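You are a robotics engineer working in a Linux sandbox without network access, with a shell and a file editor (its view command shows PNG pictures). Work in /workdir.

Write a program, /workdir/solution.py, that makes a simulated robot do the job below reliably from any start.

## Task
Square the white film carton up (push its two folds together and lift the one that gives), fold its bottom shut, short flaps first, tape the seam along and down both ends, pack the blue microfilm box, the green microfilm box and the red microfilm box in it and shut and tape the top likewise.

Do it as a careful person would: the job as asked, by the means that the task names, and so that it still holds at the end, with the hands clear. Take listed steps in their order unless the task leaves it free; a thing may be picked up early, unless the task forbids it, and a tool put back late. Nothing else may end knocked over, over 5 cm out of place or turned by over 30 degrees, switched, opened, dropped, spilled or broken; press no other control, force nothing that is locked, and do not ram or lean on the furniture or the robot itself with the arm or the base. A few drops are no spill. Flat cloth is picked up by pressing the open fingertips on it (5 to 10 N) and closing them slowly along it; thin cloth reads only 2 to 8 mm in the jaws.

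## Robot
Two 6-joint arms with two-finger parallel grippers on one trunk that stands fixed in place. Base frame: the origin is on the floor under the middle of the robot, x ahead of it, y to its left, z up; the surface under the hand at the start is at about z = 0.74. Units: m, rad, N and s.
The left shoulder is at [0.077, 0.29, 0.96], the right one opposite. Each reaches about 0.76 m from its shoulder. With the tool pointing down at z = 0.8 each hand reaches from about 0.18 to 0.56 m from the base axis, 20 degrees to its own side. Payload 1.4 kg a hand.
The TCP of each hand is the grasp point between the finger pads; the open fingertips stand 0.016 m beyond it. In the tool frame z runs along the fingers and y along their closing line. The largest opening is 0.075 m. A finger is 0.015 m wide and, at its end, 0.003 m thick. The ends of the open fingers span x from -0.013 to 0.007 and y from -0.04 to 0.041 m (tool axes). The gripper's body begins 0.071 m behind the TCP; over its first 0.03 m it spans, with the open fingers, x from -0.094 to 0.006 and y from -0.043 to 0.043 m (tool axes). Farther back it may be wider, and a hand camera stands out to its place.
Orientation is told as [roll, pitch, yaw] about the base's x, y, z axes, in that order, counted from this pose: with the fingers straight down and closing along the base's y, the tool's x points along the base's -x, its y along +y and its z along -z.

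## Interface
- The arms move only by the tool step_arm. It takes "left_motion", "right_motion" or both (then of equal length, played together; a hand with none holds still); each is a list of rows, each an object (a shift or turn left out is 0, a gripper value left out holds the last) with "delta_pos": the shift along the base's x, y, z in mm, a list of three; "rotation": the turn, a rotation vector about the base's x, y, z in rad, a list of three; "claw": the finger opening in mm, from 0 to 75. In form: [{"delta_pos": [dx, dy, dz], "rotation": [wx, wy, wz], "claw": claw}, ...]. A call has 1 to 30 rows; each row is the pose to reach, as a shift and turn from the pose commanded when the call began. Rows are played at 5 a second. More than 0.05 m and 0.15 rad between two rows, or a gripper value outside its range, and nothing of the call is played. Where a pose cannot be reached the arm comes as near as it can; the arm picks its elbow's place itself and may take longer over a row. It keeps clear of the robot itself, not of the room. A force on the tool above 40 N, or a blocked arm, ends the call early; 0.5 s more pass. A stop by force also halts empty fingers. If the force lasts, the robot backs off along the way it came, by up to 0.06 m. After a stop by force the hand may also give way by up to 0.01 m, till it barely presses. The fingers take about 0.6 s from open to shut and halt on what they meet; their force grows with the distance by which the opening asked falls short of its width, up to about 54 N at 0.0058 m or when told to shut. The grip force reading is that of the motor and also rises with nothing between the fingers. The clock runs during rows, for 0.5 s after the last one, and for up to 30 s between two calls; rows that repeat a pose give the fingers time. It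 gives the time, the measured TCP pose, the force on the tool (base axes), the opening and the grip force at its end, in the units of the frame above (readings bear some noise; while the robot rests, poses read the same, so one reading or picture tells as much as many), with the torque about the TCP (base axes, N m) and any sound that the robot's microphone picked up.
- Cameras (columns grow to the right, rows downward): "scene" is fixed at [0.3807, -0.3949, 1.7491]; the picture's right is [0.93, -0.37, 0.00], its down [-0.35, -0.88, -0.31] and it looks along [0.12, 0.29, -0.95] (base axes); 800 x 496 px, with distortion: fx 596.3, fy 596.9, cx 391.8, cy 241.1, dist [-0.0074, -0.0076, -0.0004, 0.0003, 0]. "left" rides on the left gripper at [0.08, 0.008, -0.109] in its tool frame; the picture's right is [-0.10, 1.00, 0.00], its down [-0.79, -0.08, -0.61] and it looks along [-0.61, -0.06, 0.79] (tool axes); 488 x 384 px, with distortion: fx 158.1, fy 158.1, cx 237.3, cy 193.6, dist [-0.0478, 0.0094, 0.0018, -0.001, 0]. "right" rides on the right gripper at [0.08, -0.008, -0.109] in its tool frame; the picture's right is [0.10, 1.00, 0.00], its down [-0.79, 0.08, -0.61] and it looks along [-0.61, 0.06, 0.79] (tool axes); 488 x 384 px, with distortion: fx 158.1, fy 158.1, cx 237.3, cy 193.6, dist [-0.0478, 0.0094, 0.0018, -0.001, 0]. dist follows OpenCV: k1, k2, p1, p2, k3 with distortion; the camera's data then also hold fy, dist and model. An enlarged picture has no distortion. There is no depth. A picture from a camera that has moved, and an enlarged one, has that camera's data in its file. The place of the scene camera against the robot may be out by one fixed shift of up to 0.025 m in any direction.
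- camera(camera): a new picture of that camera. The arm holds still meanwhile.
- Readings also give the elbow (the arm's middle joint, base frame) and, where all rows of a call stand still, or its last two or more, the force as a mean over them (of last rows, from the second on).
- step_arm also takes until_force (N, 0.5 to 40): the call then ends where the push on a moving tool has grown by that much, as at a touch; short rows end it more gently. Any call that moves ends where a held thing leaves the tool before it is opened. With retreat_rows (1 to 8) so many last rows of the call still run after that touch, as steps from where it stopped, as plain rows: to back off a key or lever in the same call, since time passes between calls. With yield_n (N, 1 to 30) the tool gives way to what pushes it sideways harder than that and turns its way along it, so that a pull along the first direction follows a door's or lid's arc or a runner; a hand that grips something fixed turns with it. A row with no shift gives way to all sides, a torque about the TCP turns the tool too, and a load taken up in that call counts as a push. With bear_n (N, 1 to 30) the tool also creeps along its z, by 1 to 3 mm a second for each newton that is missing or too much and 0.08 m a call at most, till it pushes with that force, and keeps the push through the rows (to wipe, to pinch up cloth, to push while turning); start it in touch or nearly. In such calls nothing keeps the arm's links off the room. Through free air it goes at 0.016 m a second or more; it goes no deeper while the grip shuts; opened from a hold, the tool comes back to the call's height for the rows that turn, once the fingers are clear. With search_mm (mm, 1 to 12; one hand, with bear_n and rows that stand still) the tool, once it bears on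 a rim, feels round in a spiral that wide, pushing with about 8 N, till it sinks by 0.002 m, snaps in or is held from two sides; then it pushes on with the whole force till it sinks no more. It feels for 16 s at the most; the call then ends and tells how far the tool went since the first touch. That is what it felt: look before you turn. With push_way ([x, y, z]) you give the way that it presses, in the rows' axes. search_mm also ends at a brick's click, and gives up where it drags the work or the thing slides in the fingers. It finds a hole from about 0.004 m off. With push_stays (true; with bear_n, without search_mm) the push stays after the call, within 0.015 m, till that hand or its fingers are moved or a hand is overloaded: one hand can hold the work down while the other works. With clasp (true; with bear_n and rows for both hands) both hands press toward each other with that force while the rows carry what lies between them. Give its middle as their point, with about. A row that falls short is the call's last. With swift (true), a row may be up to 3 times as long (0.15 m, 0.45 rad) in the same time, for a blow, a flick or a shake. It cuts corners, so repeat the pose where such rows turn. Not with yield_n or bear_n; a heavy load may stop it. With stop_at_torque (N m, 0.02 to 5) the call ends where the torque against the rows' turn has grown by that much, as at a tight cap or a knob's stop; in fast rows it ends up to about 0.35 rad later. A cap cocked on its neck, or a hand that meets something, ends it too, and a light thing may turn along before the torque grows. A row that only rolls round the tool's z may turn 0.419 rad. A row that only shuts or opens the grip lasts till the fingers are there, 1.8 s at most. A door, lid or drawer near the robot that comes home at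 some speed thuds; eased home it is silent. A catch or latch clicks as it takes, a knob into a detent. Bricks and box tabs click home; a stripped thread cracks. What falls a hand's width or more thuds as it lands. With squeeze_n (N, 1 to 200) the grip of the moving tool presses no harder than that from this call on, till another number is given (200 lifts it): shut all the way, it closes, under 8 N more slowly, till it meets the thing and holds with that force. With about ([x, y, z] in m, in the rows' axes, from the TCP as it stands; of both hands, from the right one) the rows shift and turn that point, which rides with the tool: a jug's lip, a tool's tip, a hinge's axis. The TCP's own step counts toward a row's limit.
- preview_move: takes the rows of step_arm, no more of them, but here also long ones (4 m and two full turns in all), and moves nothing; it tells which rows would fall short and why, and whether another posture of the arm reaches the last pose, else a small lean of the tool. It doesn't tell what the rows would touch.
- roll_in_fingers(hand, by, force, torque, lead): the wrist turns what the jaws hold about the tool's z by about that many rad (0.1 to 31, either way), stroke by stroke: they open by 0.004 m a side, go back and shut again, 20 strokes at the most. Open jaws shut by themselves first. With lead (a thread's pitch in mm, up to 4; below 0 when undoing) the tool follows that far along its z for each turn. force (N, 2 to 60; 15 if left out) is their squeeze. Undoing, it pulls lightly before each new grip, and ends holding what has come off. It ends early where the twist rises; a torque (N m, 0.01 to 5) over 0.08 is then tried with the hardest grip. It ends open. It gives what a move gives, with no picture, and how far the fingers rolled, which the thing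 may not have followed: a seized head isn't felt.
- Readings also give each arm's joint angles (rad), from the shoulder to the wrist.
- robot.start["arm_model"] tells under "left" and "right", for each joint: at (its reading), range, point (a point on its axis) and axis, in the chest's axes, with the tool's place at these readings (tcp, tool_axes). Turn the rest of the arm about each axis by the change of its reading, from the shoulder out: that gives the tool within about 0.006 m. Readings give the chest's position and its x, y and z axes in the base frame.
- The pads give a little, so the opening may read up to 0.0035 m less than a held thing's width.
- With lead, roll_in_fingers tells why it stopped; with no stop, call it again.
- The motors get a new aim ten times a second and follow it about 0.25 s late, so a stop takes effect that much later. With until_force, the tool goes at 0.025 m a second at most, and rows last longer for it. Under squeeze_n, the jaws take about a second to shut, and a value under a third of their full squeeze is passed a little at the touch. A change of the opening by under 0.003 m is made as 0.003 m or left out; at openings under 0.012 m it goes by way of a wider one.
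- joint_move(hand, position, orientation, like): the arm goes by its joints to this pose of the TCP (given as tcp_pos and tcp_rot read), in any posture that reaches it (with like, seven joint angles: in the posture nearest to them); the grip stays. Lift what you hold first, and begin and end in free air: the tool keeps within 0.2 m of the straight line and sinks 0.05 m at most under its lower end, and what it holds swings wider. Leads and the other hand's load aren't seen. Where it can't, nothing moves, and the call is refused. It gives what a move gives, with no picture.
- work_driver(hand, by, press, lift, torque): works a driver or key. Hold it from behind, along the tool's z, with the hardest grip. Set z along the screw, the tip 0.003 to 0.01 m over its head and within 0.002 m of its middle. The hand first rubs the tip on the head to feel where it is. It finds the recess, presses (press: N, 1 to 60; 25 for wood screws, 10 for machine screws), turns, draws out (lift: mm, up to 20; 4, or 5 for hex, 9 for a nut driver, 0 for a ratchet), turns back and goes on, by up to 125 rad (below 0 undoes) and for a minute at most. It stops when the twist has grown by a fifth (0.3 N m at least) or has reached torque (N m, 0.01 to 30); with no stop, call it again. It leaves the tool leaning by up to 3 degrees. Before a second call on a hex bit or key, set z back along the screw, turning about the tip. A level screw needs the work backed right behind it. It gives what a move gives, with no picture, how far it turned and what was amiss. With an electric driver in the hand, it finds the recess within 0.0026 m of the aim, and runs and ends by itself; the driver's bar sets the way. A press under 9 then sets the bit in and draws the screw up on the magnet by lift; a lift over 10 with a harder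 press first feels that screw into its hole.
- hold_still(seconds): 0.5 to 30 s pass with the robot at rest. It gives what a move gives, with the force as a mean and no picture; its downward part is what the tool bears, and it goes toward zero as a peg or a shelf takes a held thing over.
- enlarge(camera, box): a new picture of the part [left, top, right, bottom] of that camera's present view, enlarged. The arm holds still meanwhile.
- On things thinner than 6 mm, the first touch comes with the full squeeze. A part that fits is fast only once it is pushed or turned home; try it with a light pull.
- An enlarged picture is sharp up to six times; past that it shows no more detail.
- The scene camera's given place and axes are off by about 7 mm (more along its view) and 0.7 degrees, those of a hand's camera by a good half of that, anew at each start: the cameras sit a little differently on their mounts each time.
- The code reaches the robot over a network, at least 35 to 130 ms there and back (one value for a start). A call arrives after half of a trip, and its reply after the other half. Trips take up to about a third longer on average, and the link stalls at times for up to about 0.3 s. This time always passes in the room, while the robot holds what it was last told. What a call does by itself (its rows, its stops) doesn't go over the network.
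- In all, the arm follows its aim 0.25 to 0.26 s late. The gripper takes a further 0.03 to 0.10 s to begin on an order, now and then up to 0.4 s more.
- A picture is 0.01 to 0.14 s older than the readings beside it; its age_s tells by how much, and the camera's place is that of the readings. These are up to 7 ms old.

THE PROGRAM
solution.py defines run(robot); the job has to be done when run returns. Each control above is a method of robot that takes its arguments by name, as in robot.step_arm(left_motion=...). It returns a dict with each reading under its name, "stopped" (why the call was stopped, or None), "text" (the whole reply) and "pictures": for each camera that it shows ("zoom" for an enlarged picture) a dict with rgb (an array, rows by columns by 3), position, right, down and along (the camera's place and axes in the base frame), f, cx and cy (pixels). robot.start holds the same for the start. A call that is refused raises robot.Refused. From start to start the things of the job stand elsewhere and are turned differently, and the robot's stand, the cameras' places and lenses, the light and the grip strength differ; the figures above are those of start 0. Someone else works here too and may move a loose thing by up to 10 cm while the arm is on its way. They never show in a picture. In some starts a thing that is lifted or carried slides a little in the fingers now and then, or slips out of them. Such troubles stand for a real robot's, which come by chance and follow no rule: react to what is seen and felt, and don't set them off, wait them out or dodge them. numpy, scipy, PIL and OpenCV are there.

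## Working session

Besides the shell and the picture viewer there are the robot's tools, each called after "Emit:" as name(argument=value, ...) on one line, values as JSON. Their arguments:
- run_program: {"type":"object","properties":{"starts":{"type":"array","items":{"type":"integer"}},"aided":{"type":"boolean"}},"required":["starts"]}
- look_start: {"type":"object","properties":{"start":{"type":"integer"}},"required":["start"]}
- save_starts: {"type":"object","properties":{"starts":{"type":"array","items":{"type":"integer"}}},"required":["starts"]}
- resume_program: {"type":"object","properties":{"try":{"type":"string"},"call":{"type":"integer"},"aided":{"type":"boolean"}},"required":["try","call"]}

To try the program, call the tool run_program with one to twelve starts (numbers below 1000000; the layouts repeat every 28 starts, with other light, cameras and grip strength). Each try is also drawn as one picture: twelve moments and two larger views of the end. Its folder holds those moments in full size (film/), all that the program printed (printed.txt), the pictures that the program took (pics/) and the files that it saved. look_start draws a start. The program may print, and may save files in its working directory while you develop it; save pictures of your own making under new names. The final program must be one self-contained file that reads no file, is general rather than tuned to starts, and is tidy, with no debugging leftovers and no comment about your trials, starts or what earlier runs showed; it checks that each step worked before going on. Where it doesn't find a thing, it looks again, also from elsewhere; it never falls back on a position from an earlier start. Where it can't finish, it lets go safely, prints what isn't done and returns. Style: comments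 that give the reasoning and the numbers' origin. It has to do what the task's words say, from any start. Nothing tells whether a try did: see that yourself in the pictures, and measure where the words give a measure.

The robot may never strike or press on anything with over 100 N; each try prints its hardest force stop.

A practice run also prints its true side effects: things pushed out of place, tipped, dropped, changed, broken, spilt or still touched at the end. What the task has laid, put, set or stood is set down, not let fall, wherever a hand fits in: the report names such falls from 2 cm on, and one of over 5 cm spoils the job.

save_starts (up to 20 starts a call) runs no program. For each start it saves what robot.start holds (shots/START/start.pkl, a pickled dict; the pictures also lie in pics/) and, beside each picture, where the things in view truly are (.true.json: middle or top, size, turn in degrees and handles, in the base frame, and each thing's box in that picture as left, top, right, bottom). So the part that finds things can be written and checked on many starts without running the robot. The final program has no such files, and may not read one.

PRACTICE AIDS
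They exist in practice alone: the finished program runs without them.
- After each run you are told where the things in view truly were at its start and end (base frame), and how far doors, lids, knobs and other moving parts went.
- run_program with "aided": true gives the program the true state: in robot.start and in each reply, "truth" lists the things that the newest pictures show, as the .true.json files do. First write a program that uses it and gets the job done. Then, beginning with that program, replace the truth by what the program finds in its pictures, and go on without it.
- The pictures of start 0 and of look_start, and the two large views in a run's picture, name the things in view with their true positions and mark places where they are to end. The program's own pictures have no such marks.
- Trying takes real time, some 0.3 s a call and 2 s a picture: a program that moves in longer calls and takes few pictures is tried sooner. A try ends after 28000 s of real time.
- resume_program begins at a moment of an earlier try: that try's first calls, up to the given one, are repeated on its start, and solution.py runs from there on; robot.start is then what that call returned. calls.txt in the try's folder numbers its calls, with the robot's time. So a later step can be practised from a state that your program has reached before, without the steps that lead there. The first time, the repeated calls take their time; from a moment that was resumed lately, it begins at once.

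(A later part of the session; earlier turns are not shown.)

View /workdir/v/a.jpg

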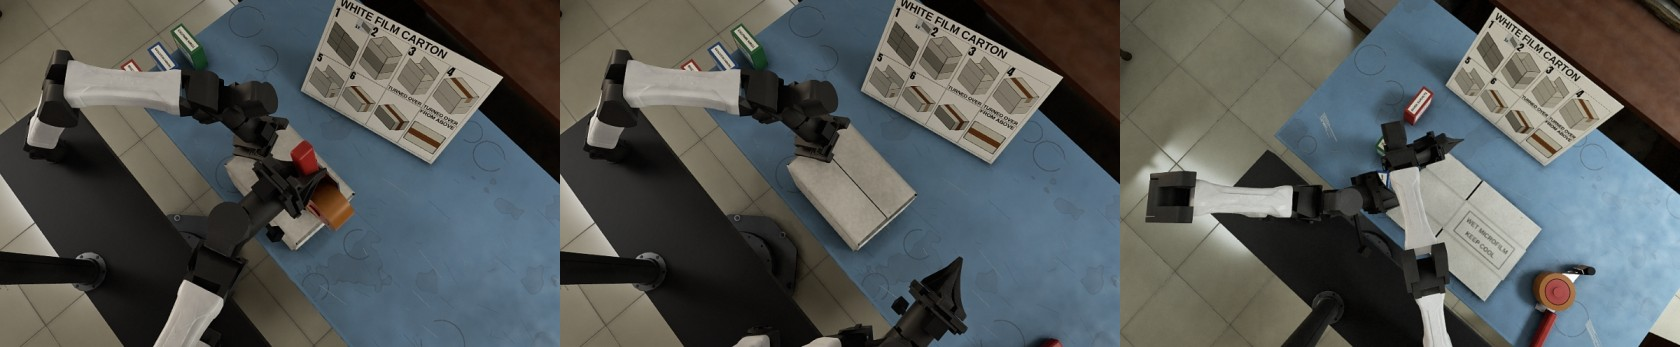

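```bash
cd /workdir && wc -l p/*.py d/run.py mk.py && cat p/60_job.py
```

```text
    98 p/00_geo.py
   170 p/10_arm.py
   180 p/20_hands.py
   189 p/30_things.py
   199 p/35_view.py
    77 p/37_fit.py
   283 p/40_eyes.py
   113 p/50_carry.py
    88 p/55_tape.py
   495 p/60_job.py
    37 d/run.py
    31 mk.py
  1960 total


# ---------------------------------------------------------------- the job

BENCH_Y = -0.16         # the carton is taped here, where the right hand can lead the gun round both ends
PACK_Y = 0.09           # and packed here, where the left hand reaches straight down into all of it
SLOTS = (-0.062, 0, 0.062)     # along the carton: room for a finger between boxes, and for the gripper at the ends
CARTON_WEIGHT = 1.2
CLEAR_Y = 0.27          # while it is squared, the carton leans out to y = 0.245


class Job(Carrier):
    def __init__(self, robot):
        super().__init__(robot)
        self.gun_home = None
        self.packed = []

    def flat_place(self):
        """Flat, the carton is 0.286 m deep; that fits between the table's edge and the leaflet."""
        return flat_pose(max(0.445, self.front + 0.15), BENCH_Y, 0, TABLE)

    def standing_place(self):
        """A turn of 3 degrees keeps both arms away from their joints' stops while folding and taping."""
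        return flat_pose(max(0.43, self.front + 0.1), BENCH_Y, rad(3), TABLE)

    def packing_place(self):
        return flat_pose(max(0.39, self.front + 0.1), PACK_Y, 0, TABLE)

    def gun_places(self):
        """Out of the right arm's way, and turned so that it can be taken for taping."""
        room = self.room(["gun", "table", "stand"])
        places = [flat_pose(max(0.36, self.front + 0.06), y, rad(yaw), TABLE + GUN_HALF[2])
                  for y in (-0.67, -0.65, -0.63) for yaw in (30, 40)]
        return [T for T in places if self.free_at("gun", T, room, 0.015)]

    def survey(self):
        if not self.calibrated:
            self.calibrate()
        view = self.view()
        self.read_table(view)
        seen = {colour: spot(view, colour) for colour in COLOURS}
        self.loose = {colour: T for colour, T in seen.items() if T is not None}
        self.find_carton()
        for name in KINDS:
            if name not in self.loose:
                self.find(name)

    def park_gun(self):
        def remember():
            if self.gun_home is None:
                self.gun_home = self.held["right"][2]

        self.shift("gun", GUN_GRIPS, self.gun_places(), remember)

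    def park_boxes(self):
        """Stand the boxes where they leave room for the work, and can be taken from straight above."""
        carton = Carton(self.packing_place(), True, lower=SHUT)
        # A straight hand reaches 0.55 m out; a deep stand leaves just room for three boxes in a row.
        first = max(self.front + 0.028, 0.28)
        xs = np.arange(first, 0.551, min(0.085, (0.55 - first) / 2))
        row = [flat_pose(x, y, rad(yaw), TABLE + BOX[2]) for between_them in (0, 0.02, 0.04, 0.06)
               for y in (0.35, 0.33, 0.4, 0.45) for x in xs + between_them for yaw in (90, 270)]

        def parked(colour, T):
            later = Room({**{name: box for name, box in self.obstacles().items()
                             if not name.startswith((colour, "carton"))}, **carton.plates()})
            corners = block(T, BOX)
            return (corners[:, 1].min() > CLEAR_Y and corners[:, 1].max() < self.left_edge + 0.01
                    and any(self.fits(colour, T, grip, later, 0.004) for grip in PACKING_GRIPS))

        for _ in range(6):
            waiting = [c for c in COLOURS if c not in self.packed and not parked(c, self.loose[c])]
            if not waiting:
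                return
            plans = []
            for colour in waiting:
                room = self.room([colour, "table", "stand"])
                places = [T for T in row if self.free_at(colour, T, room, 0.03) and parked(colour, T)]
                for rank, least in enumerate((0.012, 0.003)):
                    plan = self.plan_shift(colour, self.loose[colour], BOX_GRIPS, places, self.room([colour]), least)
                    if plan:
                        plans.append((rank, -self.loose[colour][1, 3], colour, places))
                        break
            if not plans:
                raise Failed("no grip reaches the %s box" % waiting[0])
            self.shift(min(plans)[2], BOX_GRIPS, min(plans)[3])
        raise Failed("the boxes are still in the way")

    def drag(self):
        """Slide the flat carton to the bench under a fingertip of each hand."""
        goal = self.flat_place()
        for _ in range(4):
            self.look()
            start = self.carton.place
            shift, turn = apart(start, goal)
            if shift < 0.022 and turn < rad(6):
                return

            def tip(hand, place, height, force=0.0):
                point = app(place, [-0.03, spots[hand], height])
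                out = (point - self.arm[hand].point[0]) * [1, 1, 0]
                lean = np.interp(np.linalg.norm(out), [0.4, 0.56, 0.6], [0, rad(22), rad(28)])
                T = tip_pose(point, axes(unit(out) * math.sin(lean) - EZ * math.cos(lean), -out))
                return self.pushing(hand, T, -force * EZ)

            # If the left hand can't reach it yet, the right one begins alone, on the carton's middle.
            spots = {"left": 0.07, "right": -0.2}
            if math.dist(app(start, [-0.03, 0.07, 0])[:2], self.arm["left"].point[0, :2]) > 0.6:
                spots = {"right": -WIDE}
            for hand in spots:
                self.travel(hand, tip(hand, start, 0.05), 0.0)
            self.check_carton()
            self.go(**{h: tip(h, start, 0.012) for h in spots}, step=0.01)
            self.go(**{h: tip(h, start, 0.004, 5) for h in spots}, step=0.004, rest=2)
            ends = {h: goal @ inv(start) @ self.at(h) for h in spots}
            self.go(**{h: [tip(h, between(start, goal, f), 0.004, 5) for f in np.linspace(0.1, 1, 10)] for h in spots},
                    step=0.012, rest=2)
            self.catch_up(ends)
            self.carton.place = goal
            self.go(**{h: raised(self.at(h), 0.04) for h in spots}, step=0.01)
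        raise Failed("the flat carton does not follow the fingers")

    def look(self, *shapes):
        self.check_boxes(self.find_carton(*shapes))

    def square(self):
        """The left fingertip holds the lower layer by the ledge where its long flap sticks out, 4 mm
        beyond the short flap above. The right one pushes the right fold toward the left one and, as it
        gives, lifts it along its arc. A crease only keeps 90 degrees after a bend to 135 held for 25 s."""
        place = self.carton.place

        def left(x, z):
            return place @ tip_pose([x, 0, z], leaning(1, 10, 28))

        def right(point, angle=0):
            tilt = np.interp(angle, [0, 50, 90, 170], [0.25, 0.6, 0.7, 0.4])
            pitch = np.interp(angle, [90, 130], [0.4, 0.2])        # its camera has to pass the left wrist
            return place @ tip_pose(point, rot(EX, tilt) @ rot(EY, -pitch) @ DOWN, (0, 0.003, 0.016))

        def arc(angle, r=0.155):
            way = rot(EX, -rad(angle))
            return right([0, -LONG, 0.003] + way @ [0, -r, -np.interp(angle, [0, 20], [-low, 0.004])], angle)

        self.travel("left", left(-0.11, 0.04), 0.0)
        self.travel("right", right([0, -0.308, 0.04]), 0.0)
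        self.check_carton()
        # The fingertips are not quite where they are read, so both feel for their level first.
        self.go(left(-0.11, 0.022), right([0, -0.308, 0.014]), step=0.01)
        self.go(left(-0.11, 0), right([0, -0.308, -0.008]), step=0.004, rest=1)
        top = app(self.at("left"), TIP)[2] - TABLE
        low = app(self.at("right"), (0, 0.003, 0.016))[2] - TABLE
        log("    levels", top - 0.0112, low)  #D
        self.move("left", [left(-0.11, top + 0.01), left(-0.165, top + 0.01), left(-0.165, top - 0.004)], step=0.01)
        self.move("left", left(-0.134, top - 0.004), step=0.004)
        self.go(left(-0.132, top - 0.02), right([0, -0.303, low + 0.002]), step=0.004)
        self.move("right", [arc(angle) for angle in (*range(0, 20, 2), *range(20, 136, 5))], step=0.01)
        self.wait(25)
        self.move("right", [arc(angle) for angle in range(130, 74, -5)] + [arc(65, 0.2)])
        self.move("left", [left(-0.15, top + 0.03), left(-0.19, top + 0.06)], step=0.015)
        self.carton.square = 90.0
        self.withdraw("left")
        self.look(*[replace(self.carton, square=angle) for angle in (90, 80, 100, 65, 45, 25, FLAT)])
        if abs(self.carton.square - 90) > 10:
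            raise Failed("the carton has not stayed square")

    def stand_up(self, goal):
        """Raise the lying carton by its upper long flap, so that the end that faced the robot points up.
        That is mostly a roll of the wrist. Its far lower edge slides toward the robot meanwhile."""
        after = replace(self.carton, place=goal, standing=True, square=90.0)
        depth = after.middle()[2, 3] - TABLE
        start = self.carton.place @ pose([depth, -2 * WIDE * math.cos(rad(self.carton.square)), 0])

        def grip(angle, slant):
            edge = between(start, goal @ pose(-(WIDE + CARD) * EX), np.interp(angle, [10, 65], [0, 1]))
            middle = edge @ pose(EZ * np.interp(angle, [0, 10, 70, 90], [0, 0.008, 0.008, 0]), rot(EY, rad(angle - 90)))
            # The wrist's pitch ends short of the lying flap's level, so at first it bends that a little.
            return middle @ pose([WIDE + CARD, 0, depth]) @ edge_grip(slant, np.interp(angle, [0, 45], [22, 0]))

        def way(slant):
            poses = [grip(angle, slant) for angle in range(0, 91, 5)]
            return [moved(poses[0], -0.04 * start[:3, 0])] + poses + [moved(poses[-1], [0, 0.03, 0.035])]

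        poses = max(map(way, range(55, 81, 5)), key=lambda poses: min(map(self.arm["left"].slack, poses)))
        self.withdraw("right")
        self.travel("left", poses[0], 0.055, margin=0.015)
        self.check_carton()
        self.move("left", poses[1], step=0.01)
        self.grip_flaps("left")
        self.move("left", [self.pushing("left", T, CARTON_WEIGHT / 2 * EZ) for T in poses[2:-2]] + [poses[-2]],
                  step=0.012, turn=0.045, rest=2)
        self.jaws("left", 0.024)
        self.move("left", poses[-1], step=0.012)
        self.carton = after
        self.look()

    def carry_carton(self, goal):
        """Set the standing carton at goal, by its two open short flaps."""
        weight = CARTON_WEIGHT + sum(KINDS[colour].weight for colour in self.packed)

        def grips(carton, lift=0.0):
            return [self.pushing(h, raised(carton.middle() @ flap_grip(SIDE[h]), lift),
                                 (lift > 0) * weight / 2 * EZ, (0, 0, 0)) for h in HANDS]

        for _ in range(3):
            shift, turn = apart(self.carton.place, goal)
            if shift < 0.018 and turn < rad(4):
                return
            before, after = self.carton, replace(self.carton, place=goal)
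            for hand, T in zip(HANDS, grips(before)):
                self.travel(hand, backed(T, 0.055), 0.055, margin=0.015)
            self.check_carton()
            self.go(*grips(before), step=0.012)
            self.grip_flaps(*HANDS)
            self.go(*map(list, zip(grips(before, 0.01), grips(after, 0.01))), step=0.012, turn=0.05, rest=1)
            self.go(*grips(after), step=0.005, rest=1)
            self.go(claw=dict.fromkeys(HANDS, 0.03), rest=3)
            self.go(*[backed(self.aim[h], 0.055) for h in HANDS], step=0.02)
            self.carton = after
            self.look()
        raise Failed("the carton does not stay where it is set down")

    def grip_flaps(self, *hands):
        self.go(claw=dict.fromkeys(hands, 0.0), rest=2, squeeze_n=30)
        self.wait(0.5)
        log("    flap", *[self.width(h) for h in hands])  #D
        if not all(0.0012 < self.width(h) < 0.006 for h in hands):
            raise Failed("a flap is not between the fingers")

    def push_over(self):
        """Push the taped carton to the middle of the table, with two spread fingertips on its right end."""
        def tips(place, gap):
            return place @ tip_pose([0, -LONG - CARD - gap, 0.15], leaning(-1, 40, 20))

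        start = self.carton.place
        goal = flat_pose(self.standing_place()[0, 3], 0, 0, TABLE)
        self.travel("right", tips(start, 0.035), JAWS_OPEN, margin=0.018)
        self.check_carton()
        self.move("right", [tips(start, 0.004), tips(goal, 0.002)], step=0.008, rest=1)
        self.move("right", tips(goal, 0.035), step=0.015)
        self.carton.place = goal
        self.look()

    def lay_down(self):
        """Lay the carton on its far side, so that its open flaps face the robot. With those under it there
        is nothing to grip, so it is clasped between two fingertips on its end walls. They are set off its
        centre of mass, so that it swings most of the way round when lifted; lowering it about its far
        edge does the rest."""
        carton, goal = self.carton, flat_pose(max(0.51, self.front + 0.155), 0, 0, TABLE)
        pivot = np.array([-0.068, 0, 0.15])
        span = 2 * (LONG + CARD)

        def tips(axle, turn, press=0.0, lift=0.0, back=0.0):
            # The wrists have only just the range for this slant, and less of it farther apart.
            return [self.pushing(h, axle @ pose(SIDE[h] * (span / 2 + back) * EY) @ clasp(SIDE[h], 77 - 150 * back, turn),
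                                 lift * EZ - SIDE[h] * press * axle[:3, 1]) for h in HANDS]

        def carry(axles, turn, step):
            self.go(*map(list, zip(*[tips(axle, turn, 10, CARTON_WEIGHT / 2) for axle in axles])), step=step, rest=2)

        axle = carton.place @ pose(pivot)
        for hand, T in zip(HANDS, tips(axle, -30, back=0.026)):
            self.travel(hand, T, 0.0, margin=0.015)
        self.check_carton()
        self.go(*tips(axle, -30), step=0.008)
        # The fingertips are not quite where they are read, so the carton itself tells their distance.
        for _ in range(2):
            self.go(*tips(axle, -30, 10), step=0.005, rest=2)
            left, right = (app(inv(axle) @ self.at(h), (0.005, 0, 0.016)) for h in HANDS)
            span = left[1] - right[1]
            log("    span", span, left, right, self.reply["left_ft_force"], self.reply["right_ft_force"])  #D
            if abs(span - 2 * (LONG + CARD)) > 0.022:
                raise Failed("the fingertips have not met the carton's end walls")
        arm = pivot - (WIDE + CARD) * EX
        arc = [goal @ pose(rot(EY, rad(angle)) @ arm - (WALL + FLAP) * EX) for angle in np.linspace(66, 90, 5)]
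        height = np.linalg.norm(arm) + 0.016
        carry([pose(app(carton.place, [pivot[0] + 0.05, 0, height]), goal[:3, :3])], 10, 0.008)
        carry([moved(arc[0], [-0.01, 0, TABLE + height - arc[0][2, 3]])], 10, 0.012)
        self.wait(1)
        self.view()  #D
        carry(arc, 10, 0.008)
        self.go(*tips(arc[-1], 10, back=0.004), step=0.006)
        self.go(*tips(arc[-1], 0, back=0.026), step=0.012)
        self.carton = Carton(goal, upper=carton.lower, lower=carton.upper)
        self.look(self.carton, replace(carton, place=goal))
        if self.carton.standing:
            raise Failed("the carton has not turned over")

    def crease(self, most):
        """Fold both short flaps in at once, so that the pushes cancel. Held down for a while, they spring
        back only halfway. Between slippery fingertips the open tube would fold up flat again, so the pads
        do the first part; from there on the flaps themselves keep it square."""
        def tips(shape, *angles):
            return [[self.carton.top() @ shape(SIDE[h], angle) for angle in angles] for h in HANDS]

        if self.carton.upper[1] < 20:
            for hand, (T,) in zip(HANDS, tips(fork, -16)):
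                self.travel(hand, backed(T, 0.06), FORK, margin=0.015)
            self.check_carton()
            self.go(*tips(fork, -16, *range(-5, 56, 5)), step=0.012)
            self.wait(8)
            self.view()  #D
            self.go(*tips(fork, *range(50, 14, -5)))
            self.go(*[backed(self.aim[h], 0.055) for h in HANDS], step=0.02)
            self.carton.upper = (0, 25, 0, 25)
            self.look()
        for hand, (T,) in zip(HANDS, tips(creaser, 0)):
            self.travel(hand, T, 0.0, margin=0.015)
        self.check_carton()
        self.go(*tips(creaser, *np.linspace(10, most, 12)))
        self.wait(12)
        self.go(*tips(creaser, *np.linspace(most, 45, 7)))
        self.go(*[raised(T, 0.05) for T, in tips(creaser, 40)])
        self.carton.upper = (0, 52, 0, 52)

    def close(self):
        """Shut the upper flaps, the short ones first. The left hand stays on them till they are taped."""
        self.crease(108 if self.carton.lower == OPEN else 100)        # with boxes inside they go no deeper
        self.look()
        top = self.carton.top()
        self.travel("left", top @ backed(long_grip(1, 0), 0.06), 0.042, margin=0.018)
        self.travel("right", top @ presser(0.08), 0.0, margin=0.015)
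        self.check_carton()
        self.move("right", top @ presser(-0.004), step=0.01, rest=1)
        self.move("left", top @ long_grip(1, 0), step=0.01)
        self.grip_flaps("left")
        # From about 40 degrees on, the far flap itself keeps the short ones down.
        self.move("left", [top @ long_grip(1, angle) for angle in range(5, 46, 5)])
        self.move("right", top @ presser(0.09), step=0.02)
        self.move("left", [top @ long_grip(1, angle) for angle in range(50, 76, 5)])
        self.carton.upper = (0, 90, 73, 90)
        # Any steeper, the flap's spring would drive the carton out from under the fingertips.
        self.travel("right", top @ anchor(73, 0.025), margin=0.012)
        self.move("right", self.pushing("right", top @ anchor(73), -6 * EZ), step=0.008, rest=1)
        self.jaws("left", 0.012)
        self.go(raised(top @ backed(long_grip(1, 73), 0.06), 0.004), self.pushing("right", top @ anchor(78), -8 * EZ),
                step=0.01)
        self.move("right", self.pushing("right", top @ anchor(90), -14 * EZ), step=0.006, rest=2)
        self.carton.upper = (0, 90, 90, 90)
        log("    anchor", app(inv(top) @ self.at("right"), TIP))  #D
        # A fingertip can't fold a fresh long flap: it would shove the carton round instead.
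        self.travel("left", top @ backed(long_grip(-1, 0), 0.06), 0.042, margin=0.012)
        self.move("left", top @ long_grip(-1, 0), step=0.01)
        self.grip_flaps("left")
        self.move("left", [top @ long_grip(-1, angle) for angle in range(5, 76, 5)])
        self.wait(6)
        self.view()  #D
        self.move("left", [top @ long_grip(-1, angle) for angle in range(70, 44, -5)])
        self.jaws("left", 0.016)
        self.move("left", top @ backed(long_grip(-1, 45), 0.06), step=0.012)
        self.carton.upper = (42, 90, 90, 90)
        self.view()  #D
        self.travel("left", raised(top @ holder(25), 0.03), STRADDLE, margin=0.012)
        self.move("left", top @ holder(25), step=0.012)
        # It takes 5 N to fold the flap on at the fingertip.
        self.move("left", [self.pushing("left", top @ holder(angle), -top[:3, :3] @ on_flap(-EX, 0, angle, 0)[2] * force)
                           for angle, force in [(36, 2), *((a, 4.5) for a in range(45, 91, 5)), (90, 12)]], step=0.008, rest=2)
        log("    holder", app(inv(top) @ self.at("left"), TIP))  #D
        self.bear("left", -15 * EZ)
        self.carton.upper = SHUT
        self.move("right", raised(top @ anchor(90), 0.05), step=0.01)
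        self.bear("left", -15 * EZ)
        self.find_carton(hands=["right"])
        log("    holder", app(inv(self.carton.top()) @ self.at("left"), TIP))  #D

    def tape(self):
        """Lead the gun's roller up the right end wall, along the seam and down the left end wall."""
        self.take("gun", lambda T: TAPING_GRIP)
        park, top = self.held["right"][2], self.carton.top()
        gun = Taper(self, top)
        wall, lid = LONG + CARD + ROLLER_R, CARD + ROLLER_R
        above = (-0.07, lid, 15)
        self.travel("right", gun.tool(above, [0, 0, 0.035]), margin=0.02, step=0.03)
        self.check_carton()
        gun.feel(above, EZ)
        gun.lead(gun.aim(above, EZ, 0.025))
        points = [(-wall, z, -20) for z in np.arange(-0.05, 0.012, 0.006)]
        self.travel("right", gun.tool(points[0], -0.04 * EY), margin=0.02, step=0.03)
        gun.feel(points[0], -EY)
        end = gun.lay(points, -EY, TAIL)
        # The flaps' cut edges would catch the roller, so it is lifted round the corners.
        points = [(y, lid, 15) for y in np.arange(-0.106, -0.05, 0.006)]
        gun.lead(gun.aim(end, -EY, 0.004), gun.aim((-wall - 0.004, lid + 0.01, -10)), gun.aim(points[0], EZ, 0.012),
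                 gun.aim(points[0]))
        end = gun.lay(points, EZ, TAIL + 2)
        # The tape now holds the flaps, and the left hand gets out of the way.
        self.bear("left")
        self.move("left", raised(self.aim["left"], 0.04), step=0.01)
        self.withdraw("left", 0.0)
        ys = [*np.arange(end[0] + 0.01, 0.07, 0.01), *np.arange(0.075, 0.14, 0.005)]
        end = gun.lay([(y, lid, np.interp(y, [-0.03, 0.07], [15, 80])) for y in ys], EZ, TAIL + SEAM)
        gun.offset[1] += end[0] - (LONG - 0.01)
        # The carton would slide away from the roller on its end wall, so the left hand comes back on the lid.
        self.travel("left", top @ steadier(0.025), margin=0.015)
        self.move("left", [top @ steadier(), self.pushing("left", top @ steadier(), -10 * EZ)], step=0.006, rest=1)
        log("    steadier", app(inv(top) @ self.at("left"), TIP))  #D
        self.bear("left", -14 * EZ)
        points = [(wall, z, 95) for z in np.arange(-0.006, -0.076, -0.008)]
        gun.lead(gun.aim((LONG - 0.01, lid + 0.012, 85)), gun.aim((wall + 0.016, lid + 0.008, 90)), gun.aim(points[0], EY, 0.016))
        gun.feel(points[0], EY, start=0.01)
        z = gun.lay(points, EY, 2 * TAIL + SEAM)[1] - 0.004
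        # Tipped back, the gun brings its blade to the tape, which parts as the gun is drawn away.
        gun.lead(gun.aim((wall, z, 95), EY, 0, ROLLER_FORCE), gun.aim((wall + 0.004, z, 68), EY, 0, 4))
        gun.lead(gun.aim((wall + 0.035, z, 70)), gun.aim((wall + 0.05, z + 0.01, 72)))
        self.view()  #D
        self.bear("left")
        self.move("left", top @ steadier(0.025), step=0.01)
        self.withdraw("left")
        self.set_down("right", park)
        self.look()

    def pack(self):
        """Stand the boxes side by side across the carton. High up the arm only reaches with a leaning
        hand, and only the carton's left end; so each box goes in there and straightens on the way down."""
        for colour, y in zip(COLOURS, SLOTS):
            if colour in self.packed:
                continue

            def choose(T):
                room = self.room([colour])
                return max(PACKING_GRIPS, key=lambda grip: self.fits(colour, T, grip, room, 0.004))

            def over(y, height):
                T = self.carton.place @ flat_pose(-0.016, y, np.pi * (grip[0, 0] > 0), 2 * CARD + BOX[2]) @ grip
                lean = np.interp(height, [0.02, 0.22], [0, rad(28)])
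                return pose(T[:3, 3] + EZ * height, rot(self.carton.place[:3, 1], -lean) @ T[:3, :3])

            self.take(colour, choose)
            grip = self.held["left"][1]
            self.travel("left", over(SLOTS[-1], 0.225), margin=0.016, step=0.03)
            self.check_carton()
            self.check_grip("left")
            way = [over(SLOTS[-1], height) for height in np.linspace(0.205, 0.025, 10)] + [over(y, 0.02)]
            self.move("left", [self.pushing("left", T) for T in way], step=0.012)
            self.move("left", self.pushing("left", over(y, -0.002)), step=0.006, rest=2)
            log("    in", app(inv(over(y, 0)), self.at("left")[:3, 3]), self.reply["left_ft_force"])  #D
            self.release("left")
            self.jaws("left", 0.052)
            self.packed.append(colour)
            self.move("left", [over(y, 0.045), over(SLOTS[-1], 0.06), over(SLOTS[-1], 0.15)], step=0.02)
            self.robot.camera(camera="left")  #D

    def return_gun(self):
        self.shift("gun", GUN_GRIPS, [self.gun_home])
        for hand in HANDS:
            self.withdraw(hand)
        self.view()  #D

    def steps(self):
        return [("finding the things", self.survey),
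                ("moving the tape gun aside", self.park_gun),
                ("moving the boxes aside", self.park_boxes),
                ("pulling the flat carton into reach", self.drag),
                ("squaring the carton", self.square),
                ("standing it bottom up", lambda: self.stand_up(self.standing_place())),
                ("lining it up", lambda: self.carry_carton(self.standing_place())),
                ("folding the bottom shut", self.close),
                ("taping the bottom", self.tape),
                ("pushing it to the middle", self.push_over),
                ("laying it on its side", self.lay_down),
                ("standing it upright", lambda: self.stand_up(self.packing_place())),
                ("lining it up", lambda: self.carry_carton(self.packing_place())),
                ("packing the boxes", self.pack),
                ("carrying it back", lambda: self.carry_carton(self.standing_place())),
                ("folding the top shut", self.close),
                ("taping the top", self.tape),
                ("putting the tape gun back", self.return_gun)]

    def let_go(self):
        """After a mishap: stop pushing, set down what is still held, and take both hands off the carton."""
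        for hand in HANDS:
            self.aim[hand] = self.at(hand)
            if hand in self.held and self.width(hand) < KINDS[self.held[hand][0]].width - 0.008:
                self.release(hand)
        for hand in HANDS:
            if self.carton is not None and self.gap(hand, "carton") < 0.012:
                if hand not in self.held:
                    self.jaws(hand, max(self.width(hand), 0.02))
                self.back_off(hand)
        for hand in list(self.held):
            self.set_down(hand, self.held[hand][2])
        for hand in HANDS:
            self.withdraw(hand)

    def attempt(self, name, step):
        for _ in range(3):
            try:
                step()
                return True
            except (Failed, self.robot.Refused) as trouble:
                print("Trouble with %s: %s." % (name, trouble))
                log("    TROUBLE", name, trouble)  #D
                self.view()  #D
            self.let_go()
            self.look()
        return False
```

```bash
cd /workdir && cat p/00_geo.py p/10_arm.py
```

```text
import math
import re
from contextlib import suppress
from dataclasses import dataclass, replace
import cv2
import numpy as np
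from scipy.optimize import least_squares
from scipy.spatial.transform import Rotation

EX, EY, EZ = np.eye(3)
DOWN = np.diag([-1.0, 1.0, -1.0])          # tool axes at roll = pitch = yaw = 0
HANDS = ("left", "right")
SIDE = {"left": 1.0, "right": -1.0}        # sign of y on each hand's own side
OTHER = {"left": "right", "right": "left"}
TIP = np.array([0.0, 0.0, 0.016])          # fingertips in the tool frame
rad = np.radians


class Failed(Exception):
    """A step that did not work."""


# ---------------------------------------------------------------- geometry

def unit(v):
    v = np.asarray(v, float)
    return v / np.linalg.norm(v)


def rot(axis, angle):
    return cv2.Rodrigues(unit(axis) * angle)[0]


def rotvec(R):
    return Rotation.from_matrix(R).as_rotvec()


def pose(p, R=np.eye(3)):
    T = np.eye(4)
    T[:3, :3], T[:3, 3] = R, p
    return T


def inv(T):
    return pose(-T[:3, :3].T @ T[:3, 3], T[:3, :3].T)


def app(T, points):
    return np.asarray(points, float) @ T[:3, :3].T + T[:3, 3]


def axes(z, x):
    """The rotation whose z is as given and whose x is as near to the given one as can be."""
    z = unit(z)
    x = unit(np.asarray(x, float) - z * np.dot(x, z))
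    return np.column_stack([x, np.cross(z, x), z])


def tip_pose(p, R, tip=TIP):
    """The tool pose that brings the tool's point `tip` to p."""
    return pose(np.asarray(p, float) - R @ np.asarray(tip, float), R)


def moved(T, shift):
    return pose(T[:3, 3] + shift, T[:3, :3])


def raised(T, height):
    return moved(T, EZ * height)


def backed(T, distance):
    return moved(T, -T[:3, 2] * distance)


def between(A, B, f):
    turn = rotvec(B[:3, :3] @ A[:3, :3].T)
    return pose(A[:3, 3] + f * (B[:3, 3] - A[:3, 3]), cv2.Rodrigues(turn * f)[0] @ A[:3, :3])


def apart(A, B):
    """Distance and angle between two poses."""
    cosine = (np.trace(A[:3, :3].T @ B[:3, :3]) - 1) / 2
    return np.linalg.norm(A[:3, 3] - B[:3, 3]), math.acos(min(1.0, max(-1.0, cosine)))


def wrap(angle, period=2 * np.pi):
    return (angle + period / 2) % period - period / 2


def flat_pose(x, y, yaw, z=0.0):
    return pose([x, y, z], rot(EZ, yaw))


def yaw_of(T):
    return math.atan2(T[1, 0], T[0, 0])


# ---------------------------------------------------------------- the arms

JOINTS = [0, 1, 3, 4, 5, 6]                # of the seven readings the third is a fixed dummy
STIFFNESS = np.array([300, 350, 350, 17, 13.5, 11.5])     # N m / rad: joint torque over lag, as read


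class Arm:
    """Kinematics from robot.start: a yaw joint, three parallel pitch joints, a wrist yaw and a roll."""

    def __init__(self, start, hand):
        model = start["arm_model"][hand]
        chest = pose(start["chest position"], np.array(start["chest axes"]).T)
        self.at = np.array(model["at"])[JOINTS]
        self.axis = np.array([unit(chest[:3, :3] @ model["axis"][i]) for i in JOINTS])
        self.point = app(chest, np.array(model["point"])[JOINTS])
        self.lo, self.hi = np.array(model["range"])[JOINTS].T
        tool = np.array(model["tool_axes"])
        self.tool = chest @ pose(model["tcp"], axes(tool[2], tool[0]))
        # The last two axes meet in the wrist point, which is fixed in the tool and lies in the arm's plane.
        self.point[4] += self.axis[4] * np.dot(self.point[5] - self.point[4], self.axis[4])
        self.wrist = app(inv(self.tool), self.point[4])
        self.heading = math.atan2(*(self.point[3] - self.point[0])[1::-1])
        plane = (self.point - self.point[0]) @ rot(EZ, self.heading)
        self.shoulder = plane[1, [0, 2]]
        links = np.diff(plane[1:5, [0, 2]], axis=0)
        self.length, self.slope = np.hypot(*links.T), np.arctan2(links[:, 1], links[:, 0])
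        self.sense = -np.sign(self.axis[1:4] @ rot(EZ, self.heading)[:, 1])

    def chain(self, q):
        """The tool's pose, and the joints' places and axes."""
        T, points, directions = np.eye(4), [], []
        for axis, point, turn in zip(self.axis, self.point, q - self.at):
            points.append(T[:3, :3] @ point + T[:3, 3])
            directions.append(T[:3, :3] @ axis)
            R = cv2.Rodrigues(axis * turn)[0]
            T = T @ pose(point - R @ point, R)
        return T @ self.tool, np.array(points), np.array(directions)

    def fk(self, q):
        return self.chain(q)[0]

    def ik(self, T, margin=0.02):
        """The joint angles for a tool pose, or None if any comes nearer to its stop than margin."""
        wrist = app(T, self.wrist) - self.point[0]
        heading = math.atan2(wrist[1], wrist[0])
        along = T[:3, 2] @ rot(EZ, heading)
        pitch = math.atan2(along[2], along[0])
        r = math.hypot(wrist[0], wrist[1]) - self.shoulder[0] - self.length[2] * math.cos(pitch)
        h = wrist[2] - self.shoulder[1] - self.length[2] * math.sin(pitch)
        a, b = self.length[:2]
        cosine = (r * r + h * h - a * a - b * b) / (2 * a * b)
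        if abs(cosine) > 0.985:            # a straight elbow has no stiffness along the arm to plan on
            return None
        bend = math.acos(cosine)
        upper = math.atan2(h, r) + math.atan2(b * math.sin(bend), a + b * cosine)
        change = wrap(np.array([upper, upper - bend, pitch]) - self.slope)
        q = self.at.copy()
        q[0] += wrap(heading - self.heading) * np.sign(self.axis[0, 2])
        q[1:4] += self.sense * wrap(np.diff(change, prepend=0.0))
        if np.any(q[:4] < self.lo[:4] + margin) or np.any(q[:4] > self.hi[:4] - margin):
            return None
        # What is left of the orientation is a turn about the fifth axis and then one about the sixth.
        rest = self.tool[:3, :3] @ self.fk(q)[:3, :3].T @ T[:3, :3] @ self.tool[:3, :3].T
        five, six = self.axis[4:]
        turn = math.atan2(np.dot(np.cross(six, rest @ six), five), np.dot(six, rest @ six))
        rest = rot(five, -turn) @ rest
        q[4] += turn
        q[5] = wrap(q[5] + math.atan2(np.dot(np.cross(five, rest @ five), six), np.dot(five, rest @ five)))
        return q if np.all(q > self.lo + margin) and np.all(q < self.hi - margin) else None

    def slack(self, T):
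        """How far the joint nearest to its stop is from it at this pose."""
        q = self.ik(T, 0.0)
        return -1.0 if q is None else np.minimum(q - self.lo, self.hi - q).min()

    def against(self, T, loads):
        """The pose to ask for so that the tool comes to rest at T under these loads, each a point of the
        tool and the force on it. The joints give like springs, so this also sets the force of a push."""
        q = self.ik(T, -1.0)
        if q is None:
            raise Failed("a pose is out of reach")
        _, points, directions = self.chain(q)
        torque = sum((np.cross(app(T, at) - points, force) * directions).sum(1) for at, force in loads)
        return self.fk(q - torque / STIFFNESS)

    def balls(self, q, on_tool):
        """The arm and what rides on its tool, as rows of x, y, z, radius. The forearm does not start at
        the elbow's axis but from a housing 0.06 m out from it; the fifth joint's motor stands out, too."""
        T, joint, directions = self.chain(q)
        line = joint[3] - joint[2]
        corner = joint[2] + 0.057 * line - 0.23 * self.sense[1] * np.cross(line, directions[2])
        motor = unit(np.cross(directions[3], joint[4] - joint[3])) * self.sense[2]
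        links = [np.c_[np.linspace(a, b, n), np.full(n, radius)] for a, b, n, radius in (
            (joint[4], joint[4] + 0.07 * motor, 3, 0.033), (joint[3], joint[4], 3, 0.04),
            (corner, joint[3], 8, 0.04), (joint[1], joint[2], 7, 0.045))]
        return np.vstack([np.c_[app(T, on_tool[:, :3]), on_tool[:, 3]]] + links)


def gripper_balls(opening):
    """The gripper in its own frame, as the hand and scene cameras show it: wedge-shaped fingers, flat on
    the +x side and slanted on the other, then the rail, the motor, the wrist and the camera on its stalk."""
    balls = []
    for z in (0.016, 0.006, -0.005, -0.018, -0.032, -0.046, -0.06):
        slant = np.interp(-z, [-0.016, 0.03, 0.06], [-0.006, -0.045, -0.095])
        thick = np.interp(-z, [-0.016, 0.009, 0.065], [0.003, 0.007, 0.026])
        for x in np.linspace(slant, 0.007, int((0.007 - slant) / 0.022) + 2):
            balls += [(x, s * (opening / 2 + t), z, 0.0) for s in (-1, 1) for t in (0.0, thick)]
    balls += [(x, y, -0.081, 0.012) for x in np.linspace(-0.085, -0.005, 5) for y in np.linspace(-0.033, 0.033, 4)]
    balls += [(-0.044, 0, z, 0.032) for z in (-0.11, -0.135, -0.167)]
    balls += [(x, 0, -0.122, 0.01) for x in (0.0, 0.02, 0.04, 0.06)] + [(0.087, 0, -0.12, 0.02)]
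    return np.array(balls)


class Room:
    """Obstacles as boxes, each a pose and its half sizes."""

    def __init__(self, boxes):
        self.names = list(boxes)
        self.R = np.array([T[:3, :3] for T, _ in boxes.values()])
        self.middle = np.array([T[:3, 3] for T, _ in boxes.values()])
        self.half = np.array([half for _, half in boxes.values()], float)

    def gaps(self, balls):
        """How far each box is from the nearest ball."""
        d = np.abs((balls[None, :, :3] - self.middle[:, None]) @ self.R) - self.half[:, None]
        return (np.linalg.norm(np.maximum(d, 0), axis=2) + np.minimum(d.max(2), 0) - balls[:, 3]).min(1)


def ball_gap(a, b):
    return (np.linalg.norm(a[:, None, :3] - b[None, :, :3], axis=2) - a[:, 3:] - b[:, 3]).min()


def find_way(start, goal, free, lo, hi):
    """Joint angles leading from start to goal through free postures: straight if that is free, else by
    two trees grown toward each other (RRT-connect), and then with its corners cut."""
    def clear(a, b):
        n = int(np.abs(b - a).max() / 0.04) + 1
        order = sorted(range(1, n + 1), key=lambda i: -(i & -i))      # coarse to fine, to fail early
        return all(free(a + (b - a) * i / n) for i in order)

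    def grow(tree, target):
        i = int(np.argmin(np.linalg.norm(np.array([path[-1] for path in tree]) - target, axis=1)))
        step = target - tree[i][-1]
        q = tree[i][-1] + step * min(1.0, 0.35 / max(np.abs(step).max(), 1e-9))
        if not clear(tree[i][-1], q):
            return None
        tree.append(tree[i] + [q])
        return q

    if clear(start, goal):
        return [start, goal]
    dice = np.random.default_rng(0)
    trees = [[start]], [[goal]]
    for k in range(1500):
        one, other = trees[k % 2], trees[1 - k % 2]
        around = start + (goal - start) * dice.random()
        q = grow(one, np.clip(around + dice.normal(0, 0.4 + k / 600, 6), lo, hi))
        met = q
        while met is not None:
            met = grow(other, q)
            if met is not None and np.allclose(met, q):
                way = trees[0][-1] + trees[1][-1][-2::-1]
                for _ in range(40):
                    i, j = sorted(dice.integers(0, len(way), 2))
                    if j > i + 1 and clear(way[i], way[j]):
                        way = way[:i + 1] + way[j:]
                return way
    return None
```

```bash
cd /workdir && cat p/20_hands.py
```

```text
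# ---------------------------------------------------------------- moving

ARM_GAP = 0.03                             # the robot refuses to bring its arms much nearer to each other
NO_BALLS = np.zeros((0, 4))


class Hands:
    """Both arms: what they were last told, where they are, and moves along lines or round obstacles."""

    def __init__(self, robot):
        self.robot = robot
        self.reply = robot.start
        # The robot's own model of each arm gives poses as they are read and told. Ours gives them as they
        # truly are, once the zeros of its joints are known; all but `read` and `told` goes by ours.
        self.model = {h: Arm(robot.start, h) for h in HANDS}
        self.arm = {h: Arm(robot.start, h) for h in HANDS}
        self.told = {h: self.read(h) for h in HANDS}
        self.aim = dict(self.told)
        self.load = {h: NO_BALLS for h in HANDS}               # balls of what is carried, in the tool frame
        self.weight = {h: [] for h in HANDS}                   # and its weight as a load
        self.heard = ""                                        # the sounds during the last move

    def obstacles(self):
        return {}

    def read(self, hand):
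        turn = Rotation.from_euler("xyz", self.reply[hand + "_tcp_rot"]).as_matrix()
        return pose(self.reply[hand + "_tcp_pos"], turn @ DOWN)

    def at(self, hand):
        q = self.joints(hand)
        return self.arm[hand].fk(q) @ inv(self.model[hand].fk(q)) @ self.read(hand)

    def as_read(self, hand, T):
        q = self.arm[hand].ik(T, -1.0)
        if q is None:
            raise Failed("a pose is out of reach")
        return self.model[hand].fk(q)

    def set_zeros(self, hand, zeros):
        self.arm[hand].at = self.model[hand].at - zeros
        self.aim[hand] = self.at(hand)

    def joints(self, hand):
        return np.array(self.reply[hand + "_joint angles"])[JOINTS]

    def width(self, hand):
        return self.reply[hand + "_width"]

    def shape(self, hand, opening=None):
        return np.vstack([gripper_balls(self.width(hand) if opening is None else opening), self.load[hand]])

    def carry(self, hand, grip=None, balls=NO_BALLS, weight=0.0, middle=(0, 0, 0)):
        """Note what a hand holds; grip is the tool's pose in the thing's frame."""
        back = np.eye(4) if grip is None else inv(grip)
        self.load[hand] = np.c_[app(back, balls[:, :3]), balls[:, 3]]
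        self.weight[hand] = [(app(back, middle), -weight * EZ)]

    def pushing(self, hand, T, force=(0, 0, 0), at=TIP):
        """The aim with which the tool rests at T, bears what it carries and pushes with this force."""
        return self.arm[hand].against(T, self.weight[hand] + [(at, -np.asarray(force, float))])

    def wait(self, seconds):
        self.reply = self.robot.hold_still(seconds=seconds)

    def go(self, left=None, right=None, step=0.03, turn=0.1, claw=None, rest=0, **options):
        """Straight moves through one pose or a list of them for each hand, by step and turn a row, with
        `rest` still rows at the end. claw gives openings in m."""
        claw = claw or {}
        goals = {h: T if isinstance(T, list) else [T] for h, T in zip(HANDS, (left, right)) if T is not None}
        ways = {h: [self.told[h]] + [self.as_read(h, T) for T in goals[h]] for h in goals}
        count = max([len(w) for w in ways.values()] + [2])
        ways.update({h: [self.told[h]] * count for h in claw if h not in ways})
        rows = []
        for k in range(count - 1):
            n = max(1, math.ceil(max(max(np.divide(apart(w[k], w[k + 1]), (step, turn))) for w in ways.values())))
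            rows += [{h: between(w[k], w[k + 1], (i + 1) / n) for h, w in ways.items()} for i in range(n)]
        rows += rows[-1:] * rest
        self.heard = ""
        while rows:
            motion = {h + "_motion": [{"delta_pos": (1e3 * (row[h][:3, 3] - self.told[h][:3, 3])).tolist(),
                                       "rotation": rotvec(row[h][:3, :3] @ self.told[h][:3, :3].T).tolist(),
                                       **({"claw": 1e3 * claw[h]} if h in claw else {})} for row in rows[:30]]
                      for h in ways}
            self.reply = self.robot.step_arm(**motion, **options)
            self.heard += str(self.reply.get("heard", ""))
            self.aim.update({h: self.at(h) for h in goals})
            why = self.reply["stopped"] or ("out of reach" if "out of reach" in self.reply["text"] else None)
            if why is None:
                self.told.update(rows[:30][-1])
                rows = rows[30:]
                continue
            # After a stop the robot counts on from where the tools are.
            self.told.update({h: self.read(h) for h in ways})
            if "left the tool" not in why or any(len(self.load[h]) for h in ways):
                raise Failed("a move was cut short: " + why)
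            # A flap sliding off an empty hand counts as a lost load, too; that move simply goes on.
            rows = rows[int(re.search(r"row (\d+)", why).group(1)) - 1:]
            rows = [{h: between(self.told[h], rows[0][h], f) for h in ways} for f in (0.33, 0.67)] + rows
        self.aim.update({h: goals[h][-1] for h in goals})

    def move(self, hand, poses, claw=None, **options):
        self.go(**{hand: poses}, claw=None if claw is None else {hand: claw}, **options)

    def jaws(self, hand, opening, **options):
        self.go(claw={hand: opening}, rest=2, **options)

    def bear(self, hand, force=(0, 0, 0)):
        """Push with this force, and no other, from where the tool is."""
        self.move(hand, self.pushing(hand, self.at(hand), force), step=0.008, rest=1)

    def catch_up(self, ends):
        """Soft arms trail what friction holds back, so add what these hands still lack of their ends."""
        for _ in range(3):
            self.go(**{h: moved(self.aim[h], (T - self.at(h))[:3, 3] * [1, 1, 0]) for h, T in ends.items()},
                    step=0.006, rest=2)

    def room(self, ignore=()):
        return Room({name: box for name, box in self.obstacles().items() if not name.startswith(tuple(ignore))})

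    def clearance(self, hand, poses, shape, room, margin=0.06):
        """The least gap to the obstacles over these poses; -1 if one of them is out of reach."""
        joints = []
        for T in poses:
            joints.append(self.arm[hand].ik(T, margin))
            if joints[-1] is None:
                return -1.0
        return min(room.gaps(self.arm[hand].balls(q, shape)).min() for q in joints)

    def gap(self, hand, name, T=None):
        """How near the hand and its load are to the obstacles of this name."""
        shape = self.shape(hand)
        room = Room({key: box for key, box in self.obstacles().items() if key.startswith(name)})
        return room.gaps(np.c_[app(self.at(hand) if T is None else T, shape[:, :3]), shape[:, 3]]).min()

    def back_off(self, hand):
        """Draw the hand back along its fingers, upward or aside, whichever way is the most open."""
        T = self.at(hand)
        ways = [[moved(T, way * d) for d in (0.012, 0.025, 0.04, 0.055)]
                for way in (-T[:3, 2], EZ, unit(EZ - T[:3, 2] * 1.01), SIDE[hand] * EY, -EX)]
        ways = [way for way in ways if self.arm[hand].slack(way[-1]) > 0.03] or ways[:1]
        way = max(ways, key=lambda way: sum(self.gap(hand, "", T) for T in way))
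        self.move(hand, self.pushing(hand, way[-1]), step=0.012)

    def withdraw(self, hand, claw=None):
        self.travel(hand, pose([0.3, SIDE[hand] * 0.4, 1.0], rot(EY, -rad(15)) @ DOWN), claw)

    def travel(self, hand, goal, claw=None, ignore=(), margin=0.025, step=0.04):
        """Bring one hand to a pose, round the obstacles and the other arm."""
        arm, other = self.arm[hand], OTHER[hand]
        goal = self.pushing(hand, goal)
        start, end = arm.ik(self.aim[hand], -0.01), arm.ik(goal, 0.0)
        if end is None:
            raise Failed("a pose is out of the %s arm's reach" % hand)
        start = self.joints(hand) if start is None else start
        room = self.room(ignore)
        shape = self.shape(hand) if claw is None else np.vstack([self.shape(hand), gripper_balls(claw)])
        fellow = self.arm[other].balls(self.joints(other), self.shape(other))[::2]

        def gaps(q):
            balls = arm.balls(q, shape)
            return np.append(room.gaps(balls), ball_gap(balls[::2], fellow) - ARM_GAP)

        # What is nearer than the margin at either end may be passed as near as that, but only near that end.
        ends = [(q, np.minimum(gaps(q), margin) - 0.003) for q in (start, end)]

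        def free(q):
            need = np.min([least + 0.06 * np.abs(q - there).max() for there, least in ends], axis=0)
            return np.all(gaps(q) > np.minimum(need, np.maximum(ends[0][1], ends[1][1])))

        way = find_way(start, end, free, np.maximum(arm.lo + 0.05, [-1.6, -1, 0.4, -2, 0, -3]), arm.hi - 0.05)
        if way is None:
            raise Failed("no free way for the %s arm" % hand)
        poses = []
        for a, b in zip(way, way[1:]):
            n = int(max(np.abs(b - a).max() / 0.09, apart(arm.fk(a), arm.fk(b))[0] / (0.8 * step))) + 1
            poses += [arm.fk(a + (b - a) * (i + 1) / n) for i in range(n)] + [arm.fk(b)]
        self.move(hand, poses[:-1], claw, step=step + 0.008, turn=0.145)
```

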